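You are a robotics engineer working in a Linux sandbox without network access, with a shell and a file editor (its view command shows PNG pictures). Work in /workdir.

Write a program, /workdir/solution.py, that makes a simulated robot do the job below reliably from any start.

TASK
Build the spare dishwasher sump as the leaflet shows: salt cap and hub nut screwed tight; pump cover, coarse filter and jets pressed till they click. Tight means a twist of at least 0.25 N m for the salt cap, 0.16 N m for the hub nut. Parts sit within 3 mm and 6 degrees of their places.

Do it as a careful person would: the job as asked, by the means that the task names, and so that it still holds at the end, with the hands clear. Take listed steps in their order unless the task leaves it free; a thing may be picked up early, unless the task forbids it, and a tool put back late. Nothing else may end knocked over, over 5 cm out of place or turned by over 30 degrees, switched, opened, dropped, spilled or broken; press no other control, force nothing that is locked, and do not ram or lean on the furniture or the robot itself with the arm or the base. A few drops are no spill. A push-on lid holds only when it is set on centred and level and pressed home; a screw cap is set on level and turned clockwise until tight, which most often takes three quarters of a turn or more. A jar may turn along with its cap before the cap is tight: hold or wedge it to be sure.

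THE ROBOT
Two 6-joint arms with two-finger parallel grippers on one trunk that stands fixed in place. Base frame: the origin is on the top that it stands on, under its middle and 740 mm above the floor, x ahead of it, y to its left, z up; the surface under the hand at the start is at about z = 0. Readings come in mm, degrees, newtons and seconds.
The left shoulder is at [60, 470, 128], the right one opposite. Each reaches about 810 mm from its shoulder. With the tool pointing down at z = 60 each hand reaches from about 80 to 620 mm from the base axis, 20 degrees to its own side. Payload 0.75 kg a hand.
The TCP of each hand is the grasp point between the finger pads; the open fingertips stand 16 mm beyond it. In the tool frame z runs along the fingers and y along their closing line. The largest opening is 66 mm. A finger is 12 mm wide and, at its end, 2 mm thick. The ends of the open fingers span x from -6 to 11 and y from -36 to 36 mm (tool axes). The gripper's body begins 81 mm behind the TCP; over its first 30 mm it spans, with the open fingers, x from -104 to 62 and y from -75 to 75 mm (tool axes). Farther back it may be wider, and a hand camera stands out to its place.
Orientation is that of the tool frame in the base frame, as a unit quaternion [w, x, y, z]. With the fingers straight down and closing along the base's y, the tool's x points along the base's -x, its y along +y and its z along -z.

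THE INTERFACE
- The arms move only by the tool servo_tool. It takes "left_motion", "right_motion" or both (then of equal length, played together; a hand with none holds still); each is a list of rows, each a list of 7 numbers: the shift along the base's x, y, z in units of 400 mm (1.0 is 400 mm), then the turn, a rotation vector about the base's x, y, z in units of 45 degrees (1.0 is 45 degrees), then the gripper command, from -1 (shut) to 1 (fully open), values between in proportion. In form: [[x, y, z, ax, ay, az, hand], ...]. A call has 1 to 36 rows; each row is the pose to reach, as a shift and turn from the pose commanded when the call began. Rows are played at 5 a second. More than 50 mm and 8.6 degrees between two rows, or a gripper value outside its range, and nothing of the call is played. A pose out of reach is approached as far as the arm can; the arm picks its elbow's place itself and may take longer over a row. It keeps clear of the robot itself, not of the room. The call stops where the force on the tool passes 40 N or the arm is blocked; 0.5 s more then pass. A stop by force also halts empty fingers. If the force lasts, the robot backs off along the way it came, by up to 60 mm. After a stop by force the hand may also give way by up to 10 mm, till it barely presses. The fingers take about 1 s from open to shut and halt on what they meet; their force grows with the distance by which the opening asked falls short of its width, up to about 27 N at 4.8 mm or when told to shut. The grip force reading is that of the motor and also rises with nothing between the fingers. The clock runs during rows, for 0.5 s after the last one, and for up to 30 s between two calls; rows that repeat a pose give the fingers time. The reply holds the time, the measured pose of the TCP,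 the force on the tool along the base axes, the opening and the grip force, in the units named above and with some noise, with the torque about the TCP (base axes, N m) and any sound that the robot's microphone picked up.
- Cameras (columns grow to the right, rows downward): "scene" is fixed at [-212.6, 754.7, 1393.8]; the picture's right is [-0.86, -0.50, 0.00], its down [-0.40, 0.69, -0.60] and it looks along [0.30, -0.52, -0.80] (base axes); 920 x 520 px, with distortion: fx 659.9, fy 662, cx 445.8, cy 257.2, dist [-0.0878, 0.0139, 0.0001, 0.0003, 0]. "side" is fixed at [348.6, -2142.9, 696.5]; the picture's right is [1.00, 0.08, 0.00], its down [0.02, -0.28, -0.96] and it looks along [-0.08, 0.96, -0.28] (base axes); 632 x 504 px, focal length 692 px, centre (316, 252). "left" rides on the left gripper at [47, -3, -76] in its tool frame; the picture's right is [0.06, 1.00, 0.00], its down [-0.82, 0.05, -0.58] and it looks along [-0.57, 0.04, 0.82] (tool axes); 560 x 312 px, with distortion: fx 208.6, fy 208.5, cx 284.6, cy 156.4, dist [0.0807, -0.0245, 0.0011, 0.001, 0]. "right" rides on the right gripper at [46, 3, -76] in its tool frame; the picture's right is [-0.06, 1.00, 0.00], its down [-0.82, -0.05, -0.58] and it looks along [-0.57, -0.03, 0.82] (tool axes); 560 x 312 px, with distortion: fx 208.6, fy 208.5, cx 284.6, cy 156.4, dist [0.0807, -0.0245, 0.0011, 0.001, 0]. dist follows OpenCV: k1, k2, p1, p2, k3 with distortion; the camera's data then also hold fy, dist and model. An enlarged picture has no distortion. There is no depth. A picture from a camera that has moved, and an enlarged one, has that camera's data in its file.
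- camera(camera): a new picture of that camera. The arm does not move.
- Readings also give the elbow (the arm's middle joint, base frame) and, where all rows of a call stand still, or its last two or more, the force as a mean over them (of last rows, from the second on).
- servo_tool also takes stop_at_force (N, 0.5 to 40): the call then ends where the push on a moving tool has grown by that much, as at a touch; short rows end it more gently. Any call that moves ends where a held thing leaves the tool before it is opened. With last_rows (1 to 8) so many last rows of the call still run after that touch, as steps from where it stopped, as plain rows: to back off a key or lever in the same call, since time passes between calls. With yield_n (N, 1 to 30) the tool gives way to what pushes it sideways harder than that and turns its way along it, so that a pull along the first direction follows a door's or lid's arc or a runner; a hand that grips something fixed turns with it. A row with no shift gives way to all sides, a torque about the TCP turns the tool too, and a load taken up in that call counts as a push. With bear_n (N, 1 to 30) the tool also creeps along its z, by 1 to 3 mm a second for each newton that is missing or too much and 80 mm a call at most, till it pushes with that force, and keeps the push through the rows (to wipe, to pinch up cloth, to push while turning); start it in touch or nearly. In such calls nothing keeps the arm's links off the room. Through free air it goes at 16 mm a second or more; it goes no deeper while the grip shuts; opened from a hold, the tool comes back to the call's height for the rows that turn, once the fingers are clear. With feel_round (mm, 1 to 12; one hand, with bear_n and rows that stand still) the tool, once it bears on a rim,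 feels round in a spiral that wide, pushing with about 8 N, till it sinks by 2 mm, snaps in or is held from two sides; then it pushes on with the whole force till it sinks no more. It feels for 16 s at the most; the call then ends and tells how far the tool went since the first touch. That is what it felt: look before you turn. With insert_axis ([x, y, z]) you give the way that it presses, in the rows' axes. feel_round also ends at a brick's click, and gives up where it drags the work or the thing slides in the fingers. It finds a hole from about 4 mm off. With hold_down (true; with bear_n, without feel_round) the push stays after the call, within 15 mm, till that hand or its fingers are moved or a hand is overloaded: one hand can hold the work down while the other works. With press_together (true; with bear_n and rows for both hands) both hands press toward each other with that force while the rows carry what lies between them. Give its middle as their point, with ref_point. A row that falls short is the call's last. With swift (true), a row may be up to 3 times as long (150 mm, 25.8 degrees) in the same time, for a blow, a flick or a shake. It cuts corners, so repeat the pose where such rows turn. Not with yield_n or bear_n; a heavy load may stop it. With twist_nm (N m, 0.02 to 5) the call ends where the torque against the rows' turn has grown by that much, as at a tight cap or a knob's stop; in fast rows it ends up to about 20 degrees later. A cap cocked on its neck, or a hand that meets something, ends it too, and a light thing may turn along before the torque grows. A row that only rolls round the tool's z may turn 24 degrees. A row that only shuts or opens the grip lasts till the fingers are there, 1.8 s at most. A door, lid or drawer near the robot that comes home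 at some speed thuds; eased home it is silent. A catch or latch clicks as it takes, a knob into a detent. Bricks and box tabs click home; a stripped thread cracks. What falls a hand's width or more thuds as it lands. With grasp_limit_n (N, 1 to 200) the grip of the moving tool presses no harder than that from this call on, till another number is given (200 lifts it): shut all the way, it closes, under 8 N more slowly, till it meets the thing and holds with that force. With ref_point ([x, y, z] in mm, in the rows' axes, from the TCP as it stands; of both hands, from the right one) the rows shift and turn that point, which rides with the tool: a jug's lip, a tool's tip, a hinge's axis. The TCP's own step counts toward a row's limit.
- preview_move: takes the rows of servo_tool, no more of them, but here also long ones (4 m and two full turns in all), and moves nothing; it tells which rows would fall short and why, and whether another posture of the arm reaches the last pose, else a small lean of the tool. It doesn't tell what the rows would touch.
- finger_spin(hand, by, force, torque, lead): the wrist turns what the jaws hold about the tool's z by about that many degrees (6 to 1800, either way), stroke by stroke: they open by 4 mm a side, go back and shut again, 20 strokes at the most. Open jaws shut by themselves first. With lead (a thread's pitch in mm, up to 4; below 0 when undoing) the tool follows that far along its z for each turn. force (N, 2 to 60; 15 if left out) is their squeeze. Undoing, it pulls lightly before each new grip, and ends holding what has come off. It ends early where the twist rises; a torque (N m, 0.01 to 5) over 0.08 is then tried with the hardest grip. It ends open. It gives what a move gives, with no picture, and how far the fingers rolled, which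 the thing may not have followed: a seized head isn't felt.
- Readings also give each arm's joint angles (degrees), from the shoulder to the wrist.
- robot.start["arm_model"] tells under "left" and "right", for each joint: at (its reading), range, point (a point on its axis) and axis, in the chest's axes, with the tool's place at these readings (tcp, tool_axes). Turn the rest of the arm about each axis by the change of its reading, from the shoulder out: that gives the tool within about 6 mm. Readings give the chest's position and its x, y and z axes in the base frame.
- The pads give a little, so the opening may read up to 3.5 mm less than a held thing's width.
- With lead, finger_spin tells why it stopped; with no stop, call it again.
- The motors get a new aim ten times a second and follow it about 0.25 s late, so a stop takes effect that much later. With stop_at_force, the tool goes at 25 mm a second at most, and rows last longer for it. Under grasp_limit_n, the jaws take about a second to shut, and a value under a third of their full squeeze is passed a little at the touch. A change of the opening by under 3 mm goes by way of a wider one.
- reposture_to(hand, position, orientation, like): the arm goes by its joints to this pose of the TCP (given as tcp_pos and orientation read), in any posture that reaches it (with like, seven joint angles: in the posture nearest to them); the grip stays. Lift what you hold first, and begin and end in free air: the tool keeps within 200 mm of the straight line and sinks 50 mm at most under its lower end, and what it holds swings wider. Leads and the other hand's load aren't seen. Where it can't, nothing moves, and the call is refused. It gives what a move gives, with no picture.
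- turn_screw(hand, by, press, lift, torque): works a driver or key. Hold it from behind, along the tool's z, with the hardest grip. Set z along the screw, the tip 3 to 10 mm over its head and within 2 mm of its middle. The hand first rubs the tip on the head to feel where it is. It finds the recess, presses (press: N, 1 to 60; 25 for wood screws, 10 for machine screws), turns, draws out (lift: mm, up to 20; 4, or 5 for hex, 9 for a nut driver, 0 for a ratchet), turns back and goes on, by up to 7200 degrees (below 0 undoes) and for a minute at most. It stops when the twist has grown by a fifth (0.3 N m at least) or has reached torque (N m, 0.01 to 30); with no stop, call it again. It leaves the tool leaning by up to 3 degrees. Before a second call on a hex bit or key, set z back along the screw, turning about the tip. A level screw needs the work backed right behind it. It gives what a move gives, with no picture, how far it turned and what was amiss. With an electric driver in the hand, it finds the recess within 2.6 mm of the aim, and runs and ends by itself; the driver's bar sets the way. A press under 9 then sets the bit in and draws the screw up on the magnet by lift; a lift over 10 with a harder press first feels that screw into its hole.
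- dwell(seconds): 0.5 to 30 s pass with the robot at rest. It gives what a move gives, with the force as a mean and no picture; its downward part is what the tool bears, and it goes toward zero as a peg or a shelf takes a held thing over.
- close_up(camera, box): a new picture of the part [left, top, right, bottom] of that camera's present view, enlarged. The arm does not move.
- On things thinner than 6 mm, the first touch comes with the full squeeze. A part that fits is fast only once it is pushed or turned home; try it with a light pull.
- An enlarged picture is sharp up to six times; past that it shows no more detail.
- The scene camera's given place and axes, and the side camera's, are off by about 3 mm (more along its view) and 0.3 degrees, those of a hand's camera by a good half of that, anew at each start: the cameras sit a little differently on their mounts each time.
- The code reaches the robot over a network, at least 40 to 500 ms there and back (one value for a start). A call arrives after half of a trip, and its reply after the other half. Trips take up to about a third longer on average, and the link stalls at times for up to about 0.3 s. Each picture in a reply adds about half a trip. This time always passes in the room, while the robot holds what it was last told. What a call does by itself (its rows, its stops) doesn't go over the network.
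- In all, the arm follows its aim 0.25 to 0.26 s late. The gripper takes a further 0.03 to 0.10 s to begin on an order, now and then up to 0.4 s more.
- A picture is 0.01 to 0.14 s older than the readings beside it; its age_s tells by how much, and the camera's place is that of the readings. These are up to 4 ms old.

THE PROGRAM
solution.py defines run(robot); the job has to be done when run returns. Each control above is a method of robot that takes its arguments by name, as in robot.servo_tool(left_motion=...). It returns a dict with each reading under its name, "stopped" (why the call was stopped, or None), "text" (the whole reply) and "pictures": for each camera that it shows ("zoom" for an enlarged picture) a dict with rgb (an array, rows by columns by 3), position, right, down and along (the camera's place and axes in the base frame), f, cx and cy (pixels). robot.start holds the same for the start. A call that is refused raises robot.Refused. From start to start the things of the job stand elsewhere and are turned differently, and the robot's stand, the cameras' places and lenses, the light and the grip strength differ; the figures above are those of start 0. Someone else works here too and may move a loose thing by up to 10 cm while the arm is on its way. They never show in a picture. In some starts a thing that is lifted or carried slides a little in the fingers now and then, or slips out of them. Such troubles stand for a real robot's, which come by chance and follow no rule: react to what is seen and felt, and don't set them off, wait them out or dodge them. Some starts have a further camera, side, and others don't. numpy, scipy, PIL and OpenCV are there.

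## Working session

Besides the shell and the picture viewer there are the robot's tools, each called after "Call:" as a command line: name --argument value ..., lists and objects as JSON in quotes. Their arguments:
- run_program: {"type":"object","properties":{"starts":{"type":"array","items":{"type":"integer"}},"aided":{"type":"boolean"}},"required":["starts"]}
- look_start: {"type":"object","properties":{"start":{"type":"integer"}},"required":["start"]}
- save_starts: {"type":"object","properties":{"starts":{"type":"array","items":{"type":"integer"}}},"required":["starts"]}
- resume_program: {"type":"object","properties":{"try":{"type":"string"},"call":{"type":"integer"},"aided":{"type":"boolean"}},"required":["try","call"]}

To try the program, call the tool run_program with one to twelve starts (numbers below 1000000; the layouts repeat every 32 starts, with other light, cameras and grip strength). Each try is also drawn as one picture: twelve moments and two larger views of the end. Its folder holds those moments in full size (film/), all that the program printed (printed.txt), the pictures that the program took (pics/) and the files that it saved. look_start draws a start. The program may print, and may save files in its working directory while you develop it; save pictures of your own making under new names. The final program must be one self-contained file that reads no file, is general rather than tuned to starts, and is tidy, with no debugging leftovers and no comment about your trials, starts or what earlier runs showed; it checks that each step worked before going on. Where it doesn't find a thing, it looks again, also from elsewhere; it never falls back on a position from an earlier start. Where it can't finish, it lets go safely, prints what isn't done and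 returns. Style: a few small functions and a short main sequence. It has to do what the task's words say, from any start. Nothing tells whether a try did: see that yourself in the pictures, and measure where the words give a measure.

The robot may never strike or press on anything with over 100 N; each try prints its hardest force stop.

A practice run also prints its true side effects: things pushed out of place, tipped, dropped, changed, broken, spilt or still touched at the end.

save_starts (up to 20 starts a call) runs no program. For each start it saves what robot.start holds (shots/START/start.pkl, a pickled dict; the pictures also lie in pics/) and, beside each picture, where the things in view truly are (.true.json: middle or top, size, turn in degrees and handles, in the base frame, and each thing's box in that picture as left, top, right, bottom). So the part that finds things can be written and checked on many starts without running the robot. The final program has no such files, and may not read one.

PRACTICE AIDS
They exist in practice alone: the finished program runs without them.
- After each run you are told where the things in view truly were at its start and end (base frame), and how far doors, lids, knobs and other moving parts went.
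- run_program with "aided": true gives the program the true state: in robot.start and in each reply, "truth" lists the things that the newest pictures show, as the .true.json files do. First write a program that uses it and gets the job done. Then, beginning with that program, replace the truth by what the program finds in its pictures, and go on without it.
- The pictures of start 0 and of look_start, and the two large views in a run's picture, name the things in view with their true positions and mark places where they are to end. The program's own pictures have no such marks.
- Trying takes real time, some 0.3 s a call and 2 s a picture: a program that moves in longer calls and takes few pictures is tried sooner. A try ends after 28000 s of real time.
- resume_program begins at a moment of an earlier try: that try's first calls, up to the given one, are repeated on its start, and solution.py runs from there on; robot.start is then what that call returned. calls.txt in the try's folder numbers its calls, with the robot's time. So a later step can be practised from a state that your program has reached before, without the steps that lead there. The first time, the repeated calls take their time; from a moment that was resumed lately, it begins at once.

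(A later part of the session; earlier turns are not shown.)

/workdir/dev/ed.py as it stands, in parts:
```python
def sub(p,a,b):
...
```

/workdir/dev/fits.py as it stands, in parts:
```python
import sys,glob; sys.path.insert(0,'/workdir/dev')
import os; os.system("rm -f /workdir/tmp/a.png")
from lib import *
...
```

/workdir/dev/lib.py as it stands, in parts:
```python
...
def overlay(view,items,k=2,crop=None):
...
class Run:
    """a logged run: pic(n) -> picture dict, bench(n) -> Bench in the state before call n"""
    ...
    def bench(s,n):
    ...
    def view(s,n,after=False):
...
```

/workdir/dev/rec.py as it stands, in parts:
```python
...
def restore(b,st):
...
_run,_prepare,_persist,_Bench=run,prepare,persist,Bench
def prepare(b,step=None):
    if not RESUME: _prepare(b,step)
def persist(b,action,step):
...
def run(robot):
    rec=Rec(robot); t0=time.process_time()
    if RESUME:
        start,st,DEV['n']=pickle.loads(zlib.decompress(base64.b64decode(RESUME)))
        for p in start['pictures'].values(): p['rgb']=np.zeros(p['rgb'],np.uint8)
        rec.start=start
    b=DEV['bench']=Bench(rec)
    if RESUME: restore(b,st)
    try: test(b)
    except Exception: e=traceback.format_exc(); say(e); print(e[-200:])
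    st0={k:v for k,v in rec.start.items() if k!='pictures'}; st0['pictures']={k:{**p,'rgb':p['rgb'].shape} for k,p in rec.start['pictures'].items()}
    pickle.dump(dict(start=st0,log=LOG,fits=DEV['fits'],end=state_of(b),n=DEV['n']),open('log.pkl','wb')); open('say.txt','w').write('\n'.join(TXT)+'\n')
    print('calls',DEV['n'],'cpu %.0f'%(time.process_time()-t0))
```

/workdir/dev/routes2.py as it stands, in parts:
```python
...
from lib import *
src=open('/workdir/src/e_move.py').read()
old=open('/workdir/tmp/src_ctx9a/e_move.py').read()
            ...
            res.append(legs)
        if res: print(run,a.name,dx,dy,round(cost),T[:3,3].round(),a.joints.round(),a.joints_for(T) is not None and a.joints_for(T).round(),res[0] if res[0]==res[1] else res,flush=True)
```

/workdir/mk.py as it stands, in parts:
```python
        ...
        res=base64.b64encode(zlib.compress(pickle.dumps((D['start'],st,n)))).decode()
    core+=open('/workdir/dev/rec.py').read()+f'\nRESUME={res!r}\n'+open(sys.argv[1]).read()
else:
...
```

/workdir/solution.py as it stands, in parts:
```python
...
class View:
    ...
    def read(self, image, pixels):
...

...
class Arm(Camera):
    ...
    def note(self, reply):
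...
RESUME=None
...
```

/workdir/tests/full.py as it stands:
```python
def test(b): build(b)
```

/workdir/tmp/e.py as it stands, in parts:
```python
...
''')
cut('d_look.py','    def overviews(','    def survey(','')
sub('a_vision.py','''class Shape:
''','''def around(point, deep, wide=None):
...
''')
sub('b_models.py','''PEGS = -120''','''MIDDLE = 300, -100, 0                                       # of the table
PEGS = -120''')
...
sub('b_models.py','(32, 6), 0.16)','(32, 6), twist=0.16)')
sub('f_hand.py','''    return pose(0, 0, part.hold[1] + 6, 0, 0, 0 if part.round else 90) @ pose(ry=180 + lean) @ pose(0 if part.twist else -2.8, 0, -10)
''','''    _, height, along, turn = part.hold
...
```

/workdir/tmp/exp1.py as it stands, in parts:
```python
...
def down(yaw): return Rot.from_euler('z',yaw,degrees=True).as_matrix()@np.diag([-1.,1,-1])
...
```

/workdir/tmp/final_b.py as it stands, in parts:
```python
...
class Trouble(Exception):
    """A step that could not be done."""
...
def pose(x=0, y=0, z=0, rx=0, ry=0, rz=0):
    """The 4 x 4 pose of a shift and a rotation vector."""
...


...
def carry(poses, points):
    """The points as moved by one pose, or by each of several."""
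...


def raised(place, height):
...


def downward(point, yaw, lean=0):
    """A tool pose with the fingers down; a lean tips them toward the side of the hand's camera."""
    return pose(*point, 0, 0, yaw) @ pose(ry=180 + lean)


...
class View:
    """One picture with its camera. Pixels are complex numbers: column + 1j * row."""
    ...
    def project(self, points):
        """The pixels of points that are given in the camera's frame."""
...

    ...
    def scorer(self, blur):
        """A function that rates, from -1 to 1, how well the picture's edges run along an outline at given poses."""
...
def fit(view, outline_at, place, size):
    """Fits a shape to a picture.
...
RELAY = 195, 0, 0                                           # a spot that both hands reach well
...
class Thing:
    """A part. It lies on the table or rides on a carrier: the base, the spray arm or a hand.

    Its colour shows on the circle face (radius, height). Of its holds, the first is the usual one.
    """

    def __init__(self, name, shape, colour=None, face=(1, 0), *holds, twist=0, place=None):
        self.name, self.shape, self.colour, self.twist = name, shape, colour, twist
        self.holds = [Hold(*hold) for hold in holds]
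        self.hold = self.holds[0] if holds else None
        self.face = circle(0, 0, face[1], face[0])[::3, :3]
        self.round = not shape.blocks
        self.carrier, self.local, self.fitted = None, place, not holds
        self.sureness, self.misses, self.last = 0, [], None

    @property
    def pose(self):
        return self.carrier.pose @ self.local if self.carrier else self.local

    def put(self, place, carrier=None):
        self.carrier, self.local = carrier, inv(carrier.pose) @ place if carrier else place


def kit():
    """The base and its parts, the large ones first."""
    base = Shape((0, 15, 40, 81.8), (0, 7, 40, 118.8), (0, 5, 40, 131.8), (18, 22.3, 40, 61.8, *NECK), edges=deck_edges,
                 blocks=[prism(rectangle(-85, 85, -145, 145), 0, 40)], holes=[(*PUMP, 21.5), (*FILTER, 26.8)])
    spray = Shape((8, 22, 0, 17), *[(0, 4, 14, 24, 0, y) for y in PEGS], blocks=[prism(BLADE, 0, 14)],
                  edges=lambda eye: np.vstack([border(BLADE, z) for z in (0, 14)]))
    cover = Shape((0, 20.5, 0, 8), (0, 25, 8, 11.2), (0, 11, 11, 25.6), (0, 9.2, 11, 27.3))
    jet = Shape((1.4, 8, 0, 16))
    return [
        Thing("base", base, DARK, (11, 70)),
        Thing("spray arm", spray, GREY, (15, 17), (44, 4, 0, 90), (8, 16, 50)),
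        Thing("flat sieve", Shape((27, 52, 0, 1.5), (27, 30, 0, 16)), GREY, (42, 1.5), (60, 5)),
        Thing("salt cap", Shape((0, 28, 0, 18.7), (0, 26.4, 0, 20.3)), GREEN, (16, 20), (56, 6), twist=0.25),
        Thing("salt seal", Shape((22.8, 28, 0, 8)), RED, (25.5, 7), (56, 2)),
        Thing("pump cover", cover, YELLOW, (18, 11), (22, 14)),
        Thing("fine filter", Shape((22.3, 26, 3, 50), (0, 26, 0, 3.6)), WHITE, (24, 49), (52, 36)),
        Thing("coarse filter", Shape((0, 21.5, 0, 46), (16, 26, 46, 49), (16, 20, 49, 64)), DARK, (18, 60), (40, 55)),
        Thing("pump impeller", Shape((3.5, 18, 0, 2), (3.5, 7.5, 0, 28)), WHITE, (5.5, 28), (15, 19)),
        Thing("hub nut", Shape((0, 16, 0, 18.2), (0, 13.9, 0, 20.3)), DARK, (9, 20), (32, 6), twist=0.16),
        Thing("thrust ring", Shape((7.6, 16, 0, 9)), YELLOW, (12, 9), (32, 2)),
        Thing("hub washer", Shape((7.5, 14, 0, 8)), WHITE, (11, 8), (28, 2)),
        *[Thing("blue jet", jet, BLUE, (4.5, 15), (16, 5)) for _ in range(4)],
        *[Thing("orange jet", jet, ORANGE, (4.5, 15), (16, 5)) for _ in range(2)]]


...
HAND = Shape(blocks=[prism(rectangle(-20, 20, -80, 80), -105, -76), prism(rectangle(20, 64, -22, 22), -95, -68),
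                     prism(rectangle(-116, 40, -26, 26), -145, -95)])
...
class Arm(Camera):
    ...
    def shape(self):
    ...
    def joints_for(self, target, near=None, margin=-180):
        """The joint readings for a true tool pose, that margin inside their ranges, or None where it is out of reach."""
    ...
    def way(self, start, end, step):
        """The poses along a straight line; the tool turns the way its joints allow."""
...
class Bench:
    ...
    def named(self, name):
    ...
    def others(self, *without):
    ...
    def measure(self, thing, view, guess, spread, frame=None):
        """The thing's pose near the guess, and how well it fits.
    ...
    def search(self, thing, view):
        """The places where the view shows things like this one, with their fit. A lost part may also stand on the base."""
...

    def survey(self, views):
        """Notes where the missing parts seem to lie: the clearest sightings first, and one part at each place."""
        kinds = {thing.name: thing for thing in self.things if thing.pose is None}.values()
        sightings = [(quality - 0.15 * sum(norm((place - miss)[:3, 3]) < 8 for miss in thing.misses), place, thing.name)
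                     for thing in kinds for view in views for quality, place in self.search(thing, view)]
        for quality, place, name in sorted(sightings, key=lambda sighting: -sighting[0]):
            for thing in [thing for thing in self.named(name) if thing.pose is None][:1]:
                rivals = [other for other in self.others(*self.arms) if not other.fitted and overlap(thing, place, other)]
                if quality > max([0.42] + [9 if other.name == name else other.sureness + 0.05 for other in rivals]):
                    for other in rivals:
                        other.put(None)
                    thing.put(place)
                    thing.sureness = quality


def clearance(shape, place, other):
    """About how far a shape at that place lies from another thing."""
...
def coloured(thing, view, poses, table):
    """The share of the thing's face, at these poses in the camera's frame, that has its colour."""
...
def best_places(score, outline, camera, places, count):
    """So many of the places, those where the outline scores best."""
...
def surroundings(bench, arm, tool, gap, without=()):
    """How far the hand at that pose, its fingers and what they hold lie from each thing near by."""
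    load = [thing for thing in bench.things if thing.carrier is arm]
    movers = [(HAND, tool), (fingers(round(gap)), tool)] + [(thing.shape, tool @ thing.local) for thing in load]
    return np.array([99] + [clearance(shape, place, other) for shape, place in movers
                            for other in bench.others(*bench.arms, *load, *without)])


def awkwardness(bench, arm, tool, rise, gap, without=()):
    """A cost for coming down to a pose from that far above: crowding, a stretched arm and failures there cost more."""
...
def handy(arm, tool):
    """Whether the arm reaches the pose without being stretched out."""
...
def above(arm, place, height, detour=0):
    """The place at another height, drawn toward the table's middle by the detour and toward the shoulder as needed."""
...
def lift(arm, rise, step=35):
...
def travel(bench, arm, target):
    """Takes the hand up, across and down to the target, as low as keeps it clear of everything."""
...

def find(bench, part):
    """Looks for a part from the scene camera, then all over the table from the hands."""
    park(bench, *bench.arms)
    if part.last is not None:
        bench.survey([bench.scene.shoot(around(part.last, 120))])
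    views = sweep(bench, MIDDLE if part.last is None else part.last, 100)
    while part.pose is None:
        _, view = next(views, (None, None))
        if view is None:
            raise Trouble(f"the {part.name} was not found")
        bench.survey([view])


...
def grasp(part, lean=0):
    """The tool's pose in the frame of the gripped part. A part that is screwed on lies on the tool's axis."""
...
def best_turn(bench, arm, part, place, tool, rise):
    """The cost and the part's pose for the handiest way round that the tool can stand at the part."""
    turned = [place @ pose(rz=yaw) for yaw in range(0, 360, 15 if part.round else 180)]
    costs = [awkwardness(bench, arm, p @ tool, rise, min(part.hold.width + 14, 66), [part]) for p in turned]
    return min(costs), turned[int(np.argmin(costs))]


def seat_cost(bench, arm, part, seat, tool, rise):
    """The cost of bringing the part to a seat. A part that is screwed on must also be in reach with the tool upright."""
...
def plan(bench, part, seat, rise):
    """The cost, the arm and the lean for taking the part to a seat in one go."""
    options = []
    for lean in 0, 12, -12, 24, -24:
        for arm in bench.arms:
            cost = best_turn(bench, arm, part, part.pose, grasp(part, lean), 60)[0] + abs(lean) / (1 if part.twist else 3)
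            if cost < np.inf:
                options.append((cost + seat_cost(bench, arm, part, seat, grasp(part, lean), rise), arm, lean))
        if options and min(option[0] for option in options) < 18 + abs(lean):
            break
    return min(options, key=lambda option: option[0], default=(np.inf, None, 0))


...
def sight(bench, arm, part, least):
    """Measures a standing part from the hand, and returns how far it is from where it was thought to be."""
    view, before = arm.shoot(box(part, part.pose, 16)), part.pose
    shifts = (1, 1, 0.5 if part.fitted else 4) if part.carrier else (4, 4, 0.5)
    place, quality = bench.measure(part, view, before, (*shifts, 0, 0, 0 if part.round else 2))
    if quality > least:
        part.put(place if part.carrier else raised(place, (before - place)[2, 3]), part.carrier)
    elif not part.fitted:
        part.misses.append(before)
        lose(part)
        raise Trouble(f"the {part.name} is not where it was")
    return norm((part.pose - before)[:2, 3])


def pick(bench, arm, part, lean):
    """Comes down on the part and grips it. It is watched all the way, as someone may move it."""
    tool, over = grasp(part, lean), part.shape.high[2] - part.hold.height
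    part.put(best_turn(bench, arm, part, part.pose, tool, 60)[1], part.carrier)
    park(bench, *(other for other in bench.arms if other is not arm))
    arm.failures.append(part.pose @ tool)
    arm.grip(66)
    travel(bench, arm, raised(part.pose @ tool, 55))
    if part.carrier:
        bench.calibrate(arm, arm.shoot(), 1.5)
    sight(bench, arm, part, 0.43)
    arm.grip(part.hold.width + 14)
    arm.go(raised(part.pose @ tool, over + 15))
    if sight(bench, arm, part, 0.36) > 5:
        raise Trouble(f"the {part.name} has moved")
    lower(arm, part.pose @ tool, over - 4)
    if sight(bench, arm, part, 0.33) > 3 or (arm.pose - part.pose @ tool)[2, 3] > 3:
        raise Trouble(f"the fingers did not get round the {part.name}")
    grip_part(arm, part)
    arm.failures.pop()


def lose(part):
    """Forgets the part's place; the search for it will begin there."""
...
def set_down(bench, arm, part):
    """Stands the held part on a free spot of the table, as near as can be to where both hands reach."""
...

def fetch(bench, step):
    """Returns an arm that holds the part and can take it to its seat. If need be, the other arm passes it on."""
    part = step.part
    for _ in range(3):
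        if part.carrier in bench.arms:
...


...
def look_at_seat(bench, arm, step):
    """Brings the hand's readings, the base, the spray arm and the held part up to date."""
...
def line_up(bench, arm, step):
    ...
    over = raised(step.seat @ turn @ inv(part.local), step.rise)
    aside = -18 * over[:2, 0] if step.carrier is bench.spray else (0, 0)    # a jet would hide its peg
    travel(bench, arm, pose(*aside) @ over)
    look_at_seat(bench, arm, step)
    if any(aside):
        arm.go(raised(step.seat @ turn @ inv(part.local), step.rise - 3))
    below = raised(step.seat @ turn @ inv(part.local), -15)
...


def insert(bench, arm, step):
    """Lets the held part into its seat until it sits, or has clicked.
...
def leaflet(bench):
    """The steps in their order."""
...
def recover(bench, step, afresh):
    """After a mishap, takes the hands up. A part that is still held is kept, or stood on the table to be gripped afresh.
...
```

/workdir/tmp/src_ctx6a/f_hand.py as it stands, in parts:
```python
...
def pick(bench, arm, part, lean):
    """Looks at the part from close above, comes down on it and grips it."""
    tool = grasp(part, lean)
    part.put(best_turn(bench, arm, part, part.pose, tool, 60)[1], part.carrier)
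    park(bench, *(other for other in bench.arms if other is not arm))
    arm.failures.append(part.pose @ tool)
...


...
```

```bash
cd /workdir && sed -i 's/round(cost)/np.round(cost)/' dev/routes2.py && head -5 runs/043_start2026/calls.txt && tail -135 runs/043_start2026/calls.txt | awk '{printf "%s:%s:%s ", $1,$2,substr($4,1,3)}'; ls runs/043_start2026/pics | sort -n | grep png | tail -22 | tr '\n' ' '
```

```text
1 1.4 s servo_tool
2 3.1 s servo_tool
3 4.5 s servo_tool
4 7.0 s servo_tool
5 8.6 s servo_tool
836:1622.7:ser 837:1624.0:ser 838:1625.5:ser 839:1626.8:ser 840:1628.2:ser 841:1629.7:ser 842:1631.1:ser 843:1632.5:ser 844:1634.2:ser 845:1636.4:ser 846:1636.9:cam 847:1638.2:clo 848:1641.7:ser 849:1643.3:ser 850:1646.5:ser 851:1648.5:ser 852:1648.9:clo 853:1651.1:ser 854:1652.7:ser 855:1653.2:clo 856:1655.0:ser 857:1656.4:ser 858:1657.8:ser 859:1659.4:ser 860:1660.8:ser 861:1662.2:ser 862:1663.6:ser 863:1665.0:ser 864:1666.3:ser 865:1666.8:clo 866:1668.9:ser 867:1670.6:ser 868:1673.9:ser 869:1677.3:ser 870:1688.1:ser 871:1691.9:ser 872:1694.0:ser 873:1694.5:clo 874:1696.5:ser 875:1697.9:ser 876:1699.3:ser 877:1700.8:ser 878:1702.2:ser 879:1703.6:ser 880:1705.0:ser 881:1706.4:ser 882:1707.8:ser 883:1709.2:ser 884:1710.6:ser 885:1712.2:ser 886:1714.6:ser 887:1717.4:ser 888:1721.3:ser 889:1721.7:clo 890:1731.1:ser 891:1735.2:ser 892:1737.6:ser 893:1738.0:clo 894:1740.2:ser 895:1741.5:ser 896:1742.0:clo 897:1743.7:ser 898:1745.1:ser 899:1746.5:ser 900:1747.9:ser 901:1749.3:ser 902:1750.7:ser 903:1752.1:ser 904:1753.5:ser 905:1754.9:ser 906:1755.4:clo 907:1757.3:ser 908:1758.9:ser 909:1762.3:ser 910:1768.1:ser 911:1769.5:ser 912:1770.1:cam 913:1771.3:clo 914:1773.3:ser 915:1774.7:ser 916:1776.0:ser 917:1777.4:ser 918:1778.8:ser 919:1780.3:ser 920:1781.7:ser 921:1783.3:ser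 922:1785.7:ser 923:1786.2:cam 924:1787.5:clo 925:1792.6:ser 926:1794.2:ser 927:1798.3:ser 928:1800.3:ser 929:1800.8:clo 930:1802.9:ser 931:1804.3:ser 932:1804.8:clo 933:1806.5:ser 934:1807.9:ser 935:1809.3:ser 936:1810.7:ser 937:1812.0:ser 938:1813.5:ser 939:1814.9:ser 940:1816.3:ser 941:1817.7:ser 942:1818.2:clo 943:1820.3:ser 944:1821.9:ser 945:1825.8:ser 946:1830.3:ser 947:1832.0:ser 948:1832.5:cam 949:1833.8:clo 950:1835.8:ser 951:1837.2:ser 952:1838.6:ser 953:1840.0:ser 954:1841.4:ser 955:1842.8:ser 956:1844.2:ser 957:1845.6:ser 958:1847.0:ser 959:1848.4:ser 960:1850.0:ser 961:1852.4:ser 962:1852.9:cam 963:1854.2:clo 964:1856.2:ser 965:1862.7:ser 966:1864.6:ser 967:1866.0:ser 968:1866.5:cam 969:1869.3:ser 970:1873.5:ser 906_right.png 907_zoom.png 912_zoom.png 915_zoom.png 925_zoom.png 933_zoom.png 950_zoom.png 954_zoom.png 957_zoom.png 967_zoom.png 973_right.png 974_zoom.png 984_right.png 986_zoom.png 991_zoom.png 994_zoom.png 1004_zoom.png 1010_right.png 1011_zoom.png 1024_right.png 1025_zoom.png 1030_right.png 
```

```bash
cd /workdir && cat > dev/from1.py <<'E'
"""from1.py START test.py -> dev solution.py for resume_program(call=1) of any try on that start"""
import sys,pickle,zlib,base64,glob
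st=pickle.load(open(f'/workdir/shots/{sys.argv[1]}/start.pkl','rb'))
st0={k:v for k,v in st.items() if k!='pictures'}; st0['pictures']={k:{**p,'rgb':p['rgb'].shape} for k,p in st['pictures'].items()}
core=''.join(open(f).read() for f in sorted(glob.glob('/workdir/src/[a-z]_*.py')))
res=base64.b64encode(zlib.compress(pickle.dumps((st0,None,1)))).decode()
core+=open('/workdir/dev/rec.py').read()+f'\nRESUME={res!r}\n'+open(sys.argv[2]).read()
compile(core,'solution.py','exec'); open('/workdir/solution.py','w').write(core)
E
python3 - <<'E'
s=open('/workdir/dev/rec.py').read()
s=s.replace("if not RESUME: _prepare(b,step)","if DEV['n']<2 or DEV.get('prep'): DEV['prep']=True; _prepare(b,step)")
s=s.replace("    if RESUME: restore(b,st)","    if RESUME and st: restore(b,st)\n    if RESUME and not st:\n        for a in b.arms: a.note(robot.start)")
open('/workdir/dev/rec.py','w').write(s)
E
python3 dev/from1.py 2026 tests/full.py
```

```text
(no output)
```

Call:
resume_program --try "043_start2026" --call 1

```text
start 2026: the program ran to its end; ended at 1881 s after 968 calls; force stops 0; side effects: none; picture: runs/045_start2026/film.png
truly, at the start (base frame, mm): sump base middle [351.0, -83.0, 66.0], turned -86.0 degrees; pump impeller middle [210.0, -275.0, 14.0], turned -67.0 degrees; fine filter middle [197.0, 139.0, 25.0], turned -90.0 degrees; flat sieve middle [337.0, 183.0, 8.0], turned -107.0 degrees; salt seal middle [436.0, -293.0, 4.0], turned -79.0 degrees; thrust ring middle [291.0, -288.0, 5.0], turned -84.0 degrees; spray arm middle [189.0, -67.0, 12.0], turned -94.0 degrees; hub washer middle [368.0, -280.0, 4.0], turned -88.0 degrees; pump cover middle [130.0, -265.0, 14.0], turned -101.0 degrees; coarse filter middle [109.0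, 136.0, 32.0], turned -56.0 degrees; salt cap middle [510.0, -384.0, 10.0], turned -56.0 degrees; hub nut middle [439.0, 145.0, 10.0], turned -102.0 degrees; blue jet middle [267.0, -334.0, 8.0], turned -104.0 degrees; blue jet middle [377.0, -420.0, 8.0], turned -94.0 degrees; blue jet middle [439.0, -356.0, 8.0], turned -82.0 degrees; blue jet middle [303.0, -414.0, 8.0], turned -82.0 degrees
truly, at the end (base frame, mm): sump base middle [346.0, -90.0, 66.0], turned -88.0 degrees; pump impeller middle [305.0, -167.0, 24.0], turned -109.0 degrees; fine filter middle [323.0, -5.0, 35.0], turned -88.0 degrees; flat sieve middle [323.0, -6.0, 48.0], turned -118.0 degrees; salt seal middle [395.0, -183.0, 44.0], turned -91.0 degrees; thrust ring middle [347.0, -90.0, 87.0], turned -98.0 degrees; spray arm middle [347.0, -90.0, 103.0], turned -89.0 degrees; hub washer middle [347.0, -90.0, 113.0], turned 79.0 degrees; pump cover middle [304.0, -167.0, 47.0], turned -118.0 degrees; coarse filter middle [323.0, -5.0, 46.0], turned -114.0 degrees; salt cap middle [395.0, -183.0, 58.0], turned -29.0 degrees; hub nut middle [347.0, -90.0, 128.0], turned -150.0 degrees; blue jet middle [348.0, -140.0, 115.0], turned -59.0 degrees; blue jet middle [345.0, -5.0, 115.0], turned -178.0 degrees; blue jet middle [346.0, -40.0, 115.0], turned -22.0 degrees; blue jet middle [349.0, -175.0, 115.0], turned -25.0 degrees
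Trying again: the pump cover is not where it was.
calls 969 cpu 219
```

```bash
cd /workdir && cp tmp/final_b.py solution.py && python3 - <<'E'
import sys; sys.path.insert(0,'/workdir/dev')
from lib import *
R=Run('045_start2026'); L=R.D['log']
print(L[-1]['t']-L[0]['t'])
ns=[l['n'] for l in L if 'line_up' in l['stack'] and 'travel' in l['stack']]
firsts=[n for n in ns if n-1 not in ns]
for k in -2,-1:
    n=firsts[k]; b=R.bench(n); step=leaflet(b)[k]; part=step.part; a=part.carrier
    print(n,part.name,a.name,a.pose[:3,3],a.joints)
    turn = inv(step.seat) @ best_turn(b, a, part, step.seat, inv(part.local), step.rise)[1]
    over = raised(step.seat @ turn @ inv(part.local), step.rise); T=pose(*-18*over[:2,0])@over
    print(T[:3,3],a.joints_for(T),seat_cost(b,a,part,step.seat,inv(part.local),step.rise))
    for m in range(n,n+4):
        print('  ',R.log[m]['stack'][-3:-1],R.bench(m+1).arms[0].pose[:3,3],R.bench(m+1).arms[0].joints)
    for h in range(156,340,15):
        p=above(a,T,h); q=above(a,a.pose,h)
        print(h,p[:3,3],handy(a,p),handy(a,q),np.round([min(surroundings(b,a,x,a.gap).min() for x in a.way(u,v,15)) for u,v in((a.pose,q),(q,p),(p,T))],1),np.max([a.joints_for(x) for x in a.way(q,p,35)],0).round())
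E
```

```text
2310.1910758018494
872 blue jet right [ 373.75 -412.04   47.88] [  7.79   3.75 121.95   3.53  55.32  -5.43]
[343.28 -17.01 158.05] [ 56.36  36.3   48.5    3.33  94.06 125.65] 50.55138824832697
   ['travel', 'go'] [ 378.19 -411.77  186.69] [  7.65  -5.44 104.03   3.38  82.88  -5.27]
   ['travel', 'go'] [344.28 -17.24 190.46] [ 56.95  38.08  39.09   1.42 101.75 125.44]
   ['travel', 'go'] [343.32 -14.67 146.87] [ 56.7   37.69  48.18   2.79  93.93 125.66]
   ['look_at_seat', 'shoot'] [342.84 -15.07 146.95] [ 56.73  37.52  48.46   2.75  93.89 125.77]
156 [343.28 -17.01 156.  ] True True [36.3 -3.6 14.1] [ 56.  36. 109.   4.  94. 126.]
171 [343.28 -17.01 171.  ] True True [36.4 11.4 14.1] [ 56.  37. 107.   4.  97. 126.]
186 [343.28 -17.01 186.  ] True True [36.4 26.3 14.1] [ 56.  38. 105.   4. 100. 126.]
201 [343.28 -17.01 201.  ] True True [36.5 28.8 14.1] [ 56.  39. 102.   4. 104. 126.]
216 [337.61 -26.07 216.  ] True True [36.5 30.8 14.1] [ 56.  36. 100.   4. 105. 126.]
231 [337.61 -26.07 231.  ] True True [36.6 45.8 14.1] [ 56.  38.  97.   3. 110. 126.]
246 [331.95 -35.13 246.  ] True True [36.6 60.8 14.1] [ 56.  36.  94.   3. 111. 126.]
261 [326.28 -44.19 261.  ] True True [36.6 75.8 14.1] [ 56.  34.  91.   3. 112. 126.]
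276 [320.62 -53.25 276.  ] True True [36.6 90.8 14.1] [ 56.  32.  88.   3. 114. 126.]
291 [314.95 -62.31 291.  ] True True [36.7 99.  14.1] [ 56.  30.  85.   3. 116. 126.]
306 [309.29 -71.37 306.  ] True True [36.7 99.  14.1] [ 56.  29.  81.   3. 118. 126.]
321 [303.62 -80.43 321.  ] True True [28.1 99.  14.1] [ 56.  28.  78.   3. 121. 126.]
336 [292.29 -98.54 336.  ] True True [28.2 99.  14.1] [ 56.  23.  74.   3. 120. 126.]
911 orange jet right [ 314.26 -364.04   46.92] [ 19.     3.77 123.37   4.72  65.67   5.43]
[330.87  13.47 156.28] [ 56.24  32.6   56.13  11.48  80.99 139.28] 54.28133935998996
   ['travel', 'go'] [ 316.3  -363.38  184.76] [ 18.85  -6.85 106.89   4.57  92.65   6.02]
   ['travel', 'go'] [335.76  14.47 187.83] [ 56.47  34.34  46.92   9.66  88.43 140.33]
   ['travel', 'go'] [330.05  15.4  145.66] [ 56.53  34.02  55.56  11.17  81.32 139.87]
   ['look_at_seat', 'shoot'] [329.57  15.08 145.72] [ 56.54  33.81  55.94  11.25  81.11 139.73]
156 [330.87  13.47 156.  ] True True [29.1 -1.3 14.1] [ 56.  33. 110.  11.  86. 139.]
171 [330.87  13.47 171.  ] True True [29.  12.5 14.1] [ 56.  33. 108.  11.  89. 140.]
186 [330.87  13.47 186.  ] True True [29.2 26.4 14.1] [ 56.  33. 106.  11.  92. 140.]
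201 [330.87  13.47 201.  ] True True [29.2 30.2 14.1] [ 56.  34. 103.  11.  95. 141.]
216 [330.87  13.47 216.  ] True True [29.2 29.8 14.1] [ 56.  35. 101.  11.  97. 141.]
231 [330.87  13.47 231.  ] True True [29.2 44.8 14.1] [ 56.  37.  98.  11. 100. 142.]
246 [325.45   3.8  246.  ] True True [29.2 59.8 14.1] [ 56.  34.  95.  12. 103. 142.]
261 [320.03  -5.87 261.  ] True True [29.2 74.8 14.1] [ 56.  32.  92.  12. 106. 142.]
276 [314.61 -15.54 276.  ] True True [29.2 89.8 14.1] [ 56.  30.  89.  12. 109. 142.]
291 [309.2 -25.2 291. ] True True [29.2 99.  14.1] [ 56.  28.  86.  12. 112. 142.]
306 [303.78 -34.87 306.  ] True True [29.3 99.  14.1] [ 56.  26.  83.  12. 115. 143.]
321 [298.36 -44.54 321.  ] True True [29.3 99.  14.1] [ 56.  25.  79.  12. 118. 143.]
336 [292.94 -54.21 336.  ] True True [29.3 99.  14.1] [ 56.  24.  75.  12. 121. 143.]
```

```bash
cd /workdir && python3 - <<'E'
import sys; sys.path.insert(0,'/workdir/dev')
from ed import *
sub('a_vision.py','''def downward(point''','''def upright(place):
    return place[2, 2] > 0.5


def downward(point''')
sub('b_models.py','''    Its colour shows on the circle face (radius, height). Of its holds, the first is the usual one.
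    """

    def __init__(self, name, shape, colour=None, face=(1, 0), *holds, twist=0, place=None):
        self.name, self.shape, self.colour, self.twist = name, shape, colour, twist
''','''    Its colour shows on the circle face (radius, height). Of its holds, the first is the usual one. A tall part has a
    side: its pose when it has fallen over.
    """

    def __init__(self, name, shape, colour=None, face=(1, 0), *holds, twist=0, side=None, place=None):
        self.name, self.shape, self.colour, self.twist, self.side = name, shape, colour, twist, side
''')
sub('b_models.py','''WHITE, (24, 49), (52, 36)),''','''WHITE, (24, 49), (52, 36),
              side=pose(-25, 0, 26, ry=90)),''')
sub('b_models.py','''DARK, (18, 60), (40, 55)),''','''DARK, (18, 60), (40, 55),
              side=pose(-32, 0, 21.4, ry=84.4)),''')
sub('d_look.py','''    def survey(self, views):''','''    def search_fallen(self, thing, view):
        """The places near where a tall part was lost at which the view shows it on its side, with their fit."""
        if thing.side is None or thing.last is None:
            return []
        spots, camera = np.mgrid[-150:151:4, -150:151:4, 0:1].reshape(3, -1).T + thing.last, inv(view.pose)
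        table, guesses = np.median(view.read(view.rgb, view.project(carry(camera, spots))), 0), []
        score = view.scorer(1.6 * view.focal[0] / norm(view.pose[:3, 3] - thing.last) + 0.3)
        for yaw in range(0, 360, 10):
            places = np.tile(pose(rz=yaw) @ thing.side, (len(spots), 1, 1))
            places[:, :3, 3] += spots
            places = places[coloured(thing, view, camera @ places, table) > 0.6]
            for _ in range(2 if len(places) else 0):
                outline = thing.shape.outline((inv(places[0]) @ view.pose)[:3, 3])
                places = best_places(score, outline, camera, places, 200)
            guesses += [(score(outline, camera @ place), place) for place in places[:1]]
        guesses = [place for _, place in sorted(guesses, key=lambda guess: -guess[0])[:6]]
        fits = [self.measure(thing, view, place, (2.5, 2.5, 0, 0, 0, 4), pose(*place[:3, 3])) for place in guesses]
        say('fallen', thing.name, [(place[:2, 3].round().tolist(), place[:2, 2].round(2).tolist(), round(float(q), 2)) for place, q in fits])
        return [(quality - 0.05, place) for place, quality in fits
                if all(clearance(thing.shape, place, other) > -4 for other in self.others(*self.arms) if other.fitted)]

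    def survey(self, views):''')
sub('d_look.py','''for thing in kinds for view in views for quality, place in self.search(thing, view)]''',
'''for thing in kinds for view in views
                     for quality, place in self.search(thing, view) + self.search_fallen(thing, view)]''')
sub('e_move.py','''    """How far the hand at that pose, its fingers and what they hold lie from each thing near by."""
''','''    """How far the hand at that pose lies from the table, and it, its fingers and their load from each thing near by."""
''')
sub('e_move.py','''    return np.array([99] + [clearance(shape, place, other) for shape, place in movers
                            for other in bench.others(*bench.arms, *load, *without)])''',
'''    others = bench.others(*bench.arms, *load, *without)
    return np.r_[carry(tool, HAND.cloud)[:, 2].min(), [clearance(*mover, other) for mover in movers for other in others]]''')
sub('f_hand.py','15 if part.round else 180)]','15 if part.round and upright(place) else 180)]')
sub('f_hand.py','''    for lean in 0, 12, -12, 24, -24:
''','''    for lean in (0, 12, -12, 24, -24) if upright(part.pose) else (45, -45, 57, -57, 33, -33):
''')
sub('f_hand.py','''    """Measures a standing part from the hand''','''    """Measures a part from the hand''')
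sub('f_hand.py','''    place, quality = bench.measure(part, view, before, (*shifts, 0, 0, 0 if part.round else 2))
''','''    turn = 5 if not upright(before) else 0 if part.round else 2
    place, quality = bench.measure(part, view, before, (*shifts, 0, 0, turn), pose(*before[:3, 3]))
''')
sub('f_hand.py','''    tool, over = grasp(part, lean), part.shape.high[2] - part.hold.height
''','''    tool = grasp(part, lean)
    over = part.shape.high[2] - part.hold.height if upright(part.pose) else part.shape.high[0]
''')
sub('f_hand.py','''def fetch(bench, step):''','''def stand_up(bench, part):
    """Stands a fallen part up: the tool leans one way to grip it, and the other way to set it down."""
    _, arm, lean = plan(bench, part, pose(*RELAY), 30)
    say('STAND', part.name, _, arm and arm.name, lean)
    if arm is None:
        raise Trouble(f"no hand can reach the fallen {part.name}")
    pick(bench, arm, part, lean)
    lift(arm, 45)
    set_down(bench, arm, part)


def fetch(bench, step):''')
sub('f_hand.py','''            find(bench, part)
        for hold''','''            find(bench, part)
        if not upright(part.pose):
            stand_up(bench, part)
        for hold''')
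sub('f_hand.py','''    aside = -18 * over[:2, 0] if step.carrier is bench.spray else (0, 0)    # a jet would hide its peg
    travel(bench, arm, pose(*aside) @ over)
    look_at_seat(bench, arm, step)
    if any(aside):
''','''    aside = pose(*-18 * over[:2, 0]) @ over         # a jet would hide its peg
    peek = step.carrier is bench.spray and awkwardness(bench, arm, aside, 0, arm.gap) < np.inf
    travel(bench, arm, aside if peek else over)
    look_at_seat(bench, arm, step)
    if peek:
''')
E
cat > dev/fall.py <<'E'
import sys; sys.path.insert(0,'/workdir/dev')
from lib import *
def say(*a): print(*a)
R=Run('035_start2023'); b=R.bench(269); part=b.named('coarse filter')[0]; lose(part); print(part.last)
for a in b.arms: a.joints=a.joints_for(a.rest)
F=sorted(glob.glob('/workdir/runs/033_start2023/pics/*_zoom.png'),key=lambda f:int(f.split('/')[-1].split('_')[0]))
f=[f for f in F if int(f.split('/')[-1].split('_')[0])>=298][0]; print(f)
p=json.load(open(f[:-3]+'json')); p['rgb']=cv2.imread(f)[...,::-1]; v=View(p); print(v.pose[:3,3])
t0=time.time(); print([(round(q,2),p[:3,3]) for q,p in b.search(part,v)]); out=b.search_fallen(part,v); print(time.time()-t0,len(out))
q,T=max(out,key=lambda o:o[0]); print(q,T)
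cv2.imwrite('/workdir/tmp/a.png',overlay(v,[(part.shape.outline((inv(T)@v.pose)[:3,3]),inv(v.pose)@T)],k=1.5))
part.put(T); t0=time.time(); c,a,lean=plan(b,part,pose(*RELAY),30); print(c,a and a.name,lean,time.time()-t0)
for lean in 45,-45,57,-57,33,-33:
    for a in b.arms: print(lean,a.name,best_turn(b,a,part,part.pose,grasp(part,lean),60)[0],seat_cost(b,a,part,pose(*RELAY),grasp(part,lean),30))
E
python3 dev/fall.py
```

```text
[135.82 100.02  -0.  ]
/workdir/runs/033_start2023/pics/302_zoom.png
[-239.9  738.8 1395. ]
[]
Traceback (most recent call last):
  File "/workdir/dev/fall.py", line 9, in <module>
    t0=time.time(); print([(round(q,2),p[:3,3]) for q,p in b.search(part,v)]); out=b.search_fallen(part,v); print(time.time()-t0,len(out))
                                                                                   ~~~~~~~~~~~~~~~^^^^^^^^
  File "/workdir/src/d_look.py", line 109, in search_fallen
    say('fallen', thing.name, [(place[:2, 3].round().tolist(), place[:2, 2].round(2).tolist(), round(float(q), 2)) for place, q in fits])
    ^^^
NameError: name 'say' is not defined
```

View /workdir/tmp/a.png

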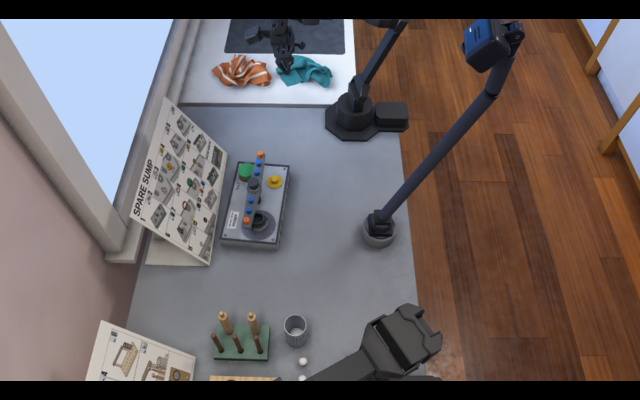

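```bash
cd /workdir && echo "def say(*a): print(*a)" >> dev/lib.py && python3 dev/fall.py
```

```text
[135.82 100.02  -0.  ]
/workdir/runs/033_start2023/pics/302_zoom.png
[-239.9  738.8 1395. ]
[]
fallen coarse filter [([151.0, 97.0], [0.86, -0.5], 0.75), ([150.0, 97.0], [0.86, -0.5], 0.74), ([151.0, 97.0], [0.86, -0.51], 0.75), ([32.0, -15.0], [-0.91, -0.39], 0.29), ([203.0, 65.0], [-0.84, 0.54], 0.32), ([203.0, 65.0], [-0.84, 0.53], 0.34)]
6.285406589508057 5
0.6986239199609102 [[  0.08   0.51   0.86 150.59]
 [ -0.05   0.86  -0.51  96.88]
 [ -1.     0.     0.1   21.4 ]
 [  0.     0.     0.     1.  ]]
19.147070163666633 right 45 1.4075374603271484
45 right 3.50229640484579 0.6447737588208435
45 left 3.997400240527586 0.6677341526044802
-45 right 452.9914857313836 0.09494748941143456
-45 left 452.5023786246257 0.18267110763925104
57 right 2.0135388965800933 0.5226227020280106
57 left 2.594707342694633 0.32827523976010525
-57 right 11.37385254423186 0.018061327961049756
-57 left 10.797996783872557 0.039052153490321755
33 right 154.4816636263804 0.512577059198372
33 left inf 0.48086520589223625
-33 right 1140.4382390604678 0.017112703507042967
-33 left inf 0.01299252933220231
```

View /workdir/tmp/a.png

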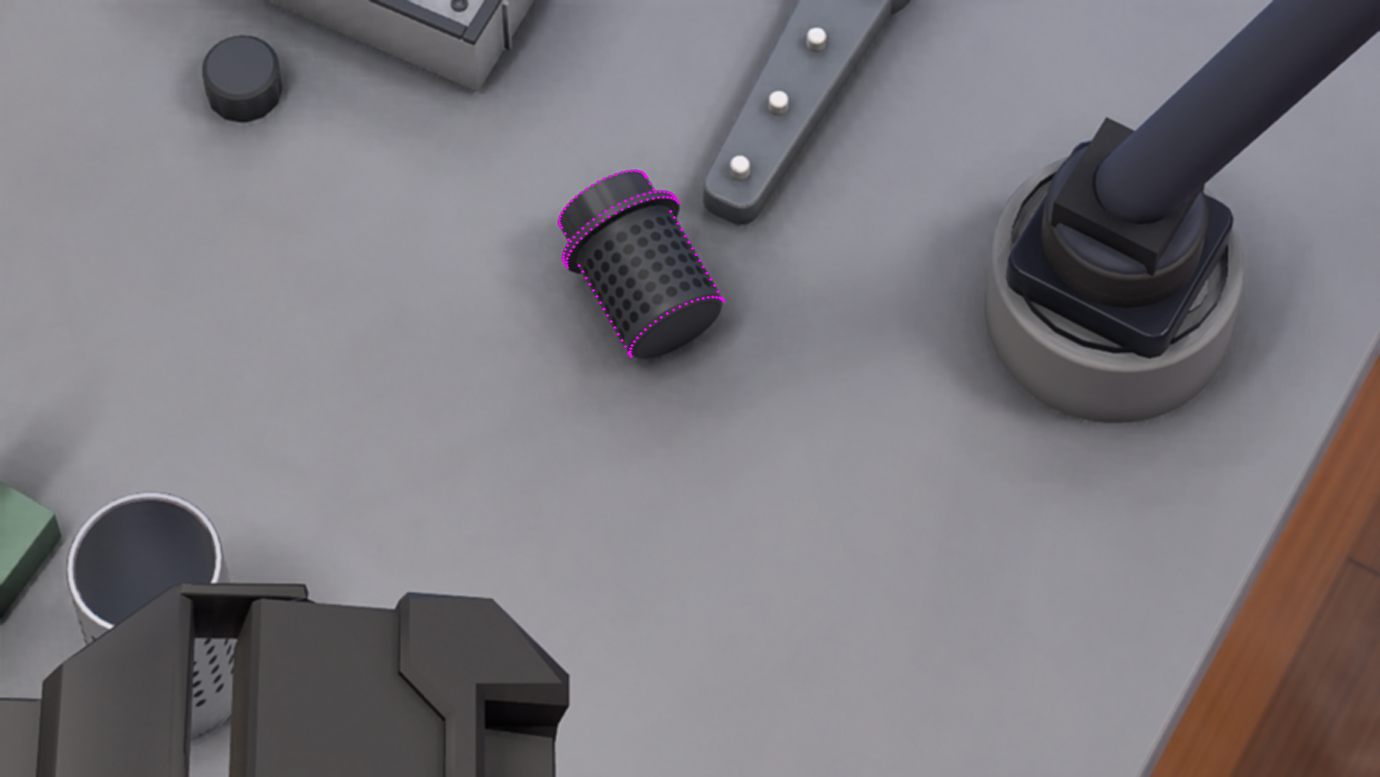

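```bash
cd /workdir && cat > tests/fallen.py <<'E'
def test(b):
    for a in b.arms: a.note(b.robot.r.start)
    step=leaflet(b)[4]
    recover(b,step,False)
    persist(b,install,step)
E
python3 mk.py tests/fallen.py 035_start2023 268
```

```text
(no output)
```

Call:
resume_program --try "033_start2023" --call 257

```text
start 2023: the program ran to its end; ended at 637 s after 91 calls; force stops 0; side effects: none; picture: runs/046_start2023/film.png
truly, at the start (base frame, mm): sump base middle [368.0, -94.0, 66.0], turned -86.0 degrees; pump impeller middle [222.0, -276.0, 14.0], turned -67.0 degrees; fine filter middle [227.0, 117.0, 25.0], turned -95.0 degrees; flat sieve middle [382.0, 196.0, 8.0], turned -76.0 degrees; salt seal middle [445.0, -290.0, 4.0], turned -90.0 degrees; thrust ring middle [286.0, -293.0, 5.0], turned -86.0 degrees; spray arm middle [163.0, -92.0, 12.0], turned -87.0 degrees; hub washer middle [375.0, -289.0, 4.0], turned -83.0 degrees; pump cover middle [86.0, -315.0, 14.0], turned -128.0 degrees; coarse filter middle [125.0, 110.0, 32.0], turned -108.0 degrees; salt cap middle [558.0, -371.0, 10.0], turned -90.0 degrees; hub nut middle [360.0, 91.0, 10.0], turned -102.0 degrees; blue jet middle [331.0, -295.0, 8.0], turned -72.0 degrees; blue jet middle [156.0, -372.0, 8.0], turned -81.0 degrees; blue jet middle [204.0, -330.0, 8.0], turned -99.0 degrees; blue jet middle [308.0, -423.0, 8.0], turned -68.0 degrees
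truly, at the end (base frame, mm): sump base middle [368.0, -94.0, 66.0], turned -86.0 degrees; fine filter middle [342.0, -12.0, 35.0], turned 134.0 degrees; flat sieve middle [341.0, -12.0, 48.0], turned 47.0 degrees; salt seal middle [445.0, -290.0, 4.0], turned -90.0 degrees; thrust ring middle [286.0, -293.0, 5.0], turned -86.0 degrees; spray arm middle [163.0, -92.0, 12.0], turned -87.0 degrees; hub washer middle [375.0, -289.0, 4.0], turned -83.0 degrees; pump cover middle [329.0, -173.0, 47.0], turned -153.0 degrees; coarse filter middle [342.0, -12.0, 46.0], turned -41.0 degrees; salt cap middle [558.0, -371.0, 10.0], turned -90.0 degrees; hub nut middle [360.0, 91.0, 10.0], turned -102.0 degrees; blue jet middle [331.0, -295.0, 8.0], turned -72.0 degrees; blue jet middle [156.0, -372.0, 8.0], turned -81.0 degrees; blue jet middle [204.0, -330.0, 8.0], turned -99.0 degrees; blue jet middle [308.0, -423.0, 8.0], turned -68.0 degrees; orange jet middle [333.0, -361.0, 8.0], turned -127.0 degrees
calls 359 cpu 32
```

```bash
cd /workdir && cut -c1-260 runs/046_start2023/say.txt; cat dev/fits.py; python3 dev/fits.py 046_start2023 270 330
```

```text
[273] fallen coarse filter [([150.0, 97.0], [0.86, -0.5], 0.76), ([150.0, 97.0], [0.86, -0.5], 0.77), ([203.0, 65.0], [-0.85, 0.51], 0.35), ([151.0, 97.0], [0.86, -0.51], 0.77), ([32.0, -16.0], [-0.92, -0.38], 0.31), ([203.0, 65.0], [-0.85, 0.52], 0.35)]
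[273] STAND coarse filter 19.19524826601175 right 45
[277] look43 coarse filter [ 0.72  0.87  0.87 -0.    0.   -1.17] 0.66
[280] look36 coarse filter [-0.07 -0.63  1.21 -0.   -0.    0.26] 0.66
[294] look33 coarse filter [ 0.12 -0.14  1.07 -0.   -0.   -0.08] 0.63
[300] hold coarse filter 39.3 [ 1.91 -0.19  1.59 -0.11  2.59 -0.2 ] 0.64 0
[313] down coarse filter [235. -40.] [ 1.13  2.79 -0.44  0.45 -0.37  0.03] [1, 1, 1, 1, 1, 1, 1, 1, 1, 1, 1, 1, 1, 1, 1, 1]
[315] PLAN coarse filter 2.6 right 0
[319] look43 coarse filter [0.22 0.13 0.1  0.   0.   0.  ] 0.66
[322] look36 coarse filter [-0.22 -0.1   0.52  0.    0.    0.  ] 0.62
[334] look33 coarse filter [-0.09 -0.14  0.32  0.    0.    0.  ] 0.58
[341] hold coarse filter 39.6 [-0.82  0.16 -0.11 -0.21 -0.39 -0.01] 0.61 0
[355] seated coarse filter [-0.48 -0.34 -0.1 ] 1.4 snap
[359] check coarse filter [-1.1  -0.12 -0.2   0.49  0.35 -0.  ] 0.57 snap base [ 380.07 -103.97    4.26]
import sys,glob; sys.path.insert(0,'/workdir/dev')
import os; os.system("rm -f /workdir/tmp/a.png")
from lib import *
d=glob.glob(f'/workdir/runs/{sys.argv[1]}*')[0]; F=sorted(glob.glob(d+'/fit_*.jpg')+glob.glob(d+'/*/fit_*.jpg'))
lo,hi=int(sys.argv[2]),int(sys.argv[3]); F=[f for f in F if lo<=int(f.split('fit_')[1][:4])<=hi]
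k=float(sys.argv[4]) if len(sys.argv)>4 else .66
print(len(F)); sheet([cv2.resize(cv2.imread(f),None,fx=k,fy=k,interpolation=cv2.INTER_AREA) for f in F[:24]],'/workdir/tmp/a.png',int(1700/(840*k)))
13
```

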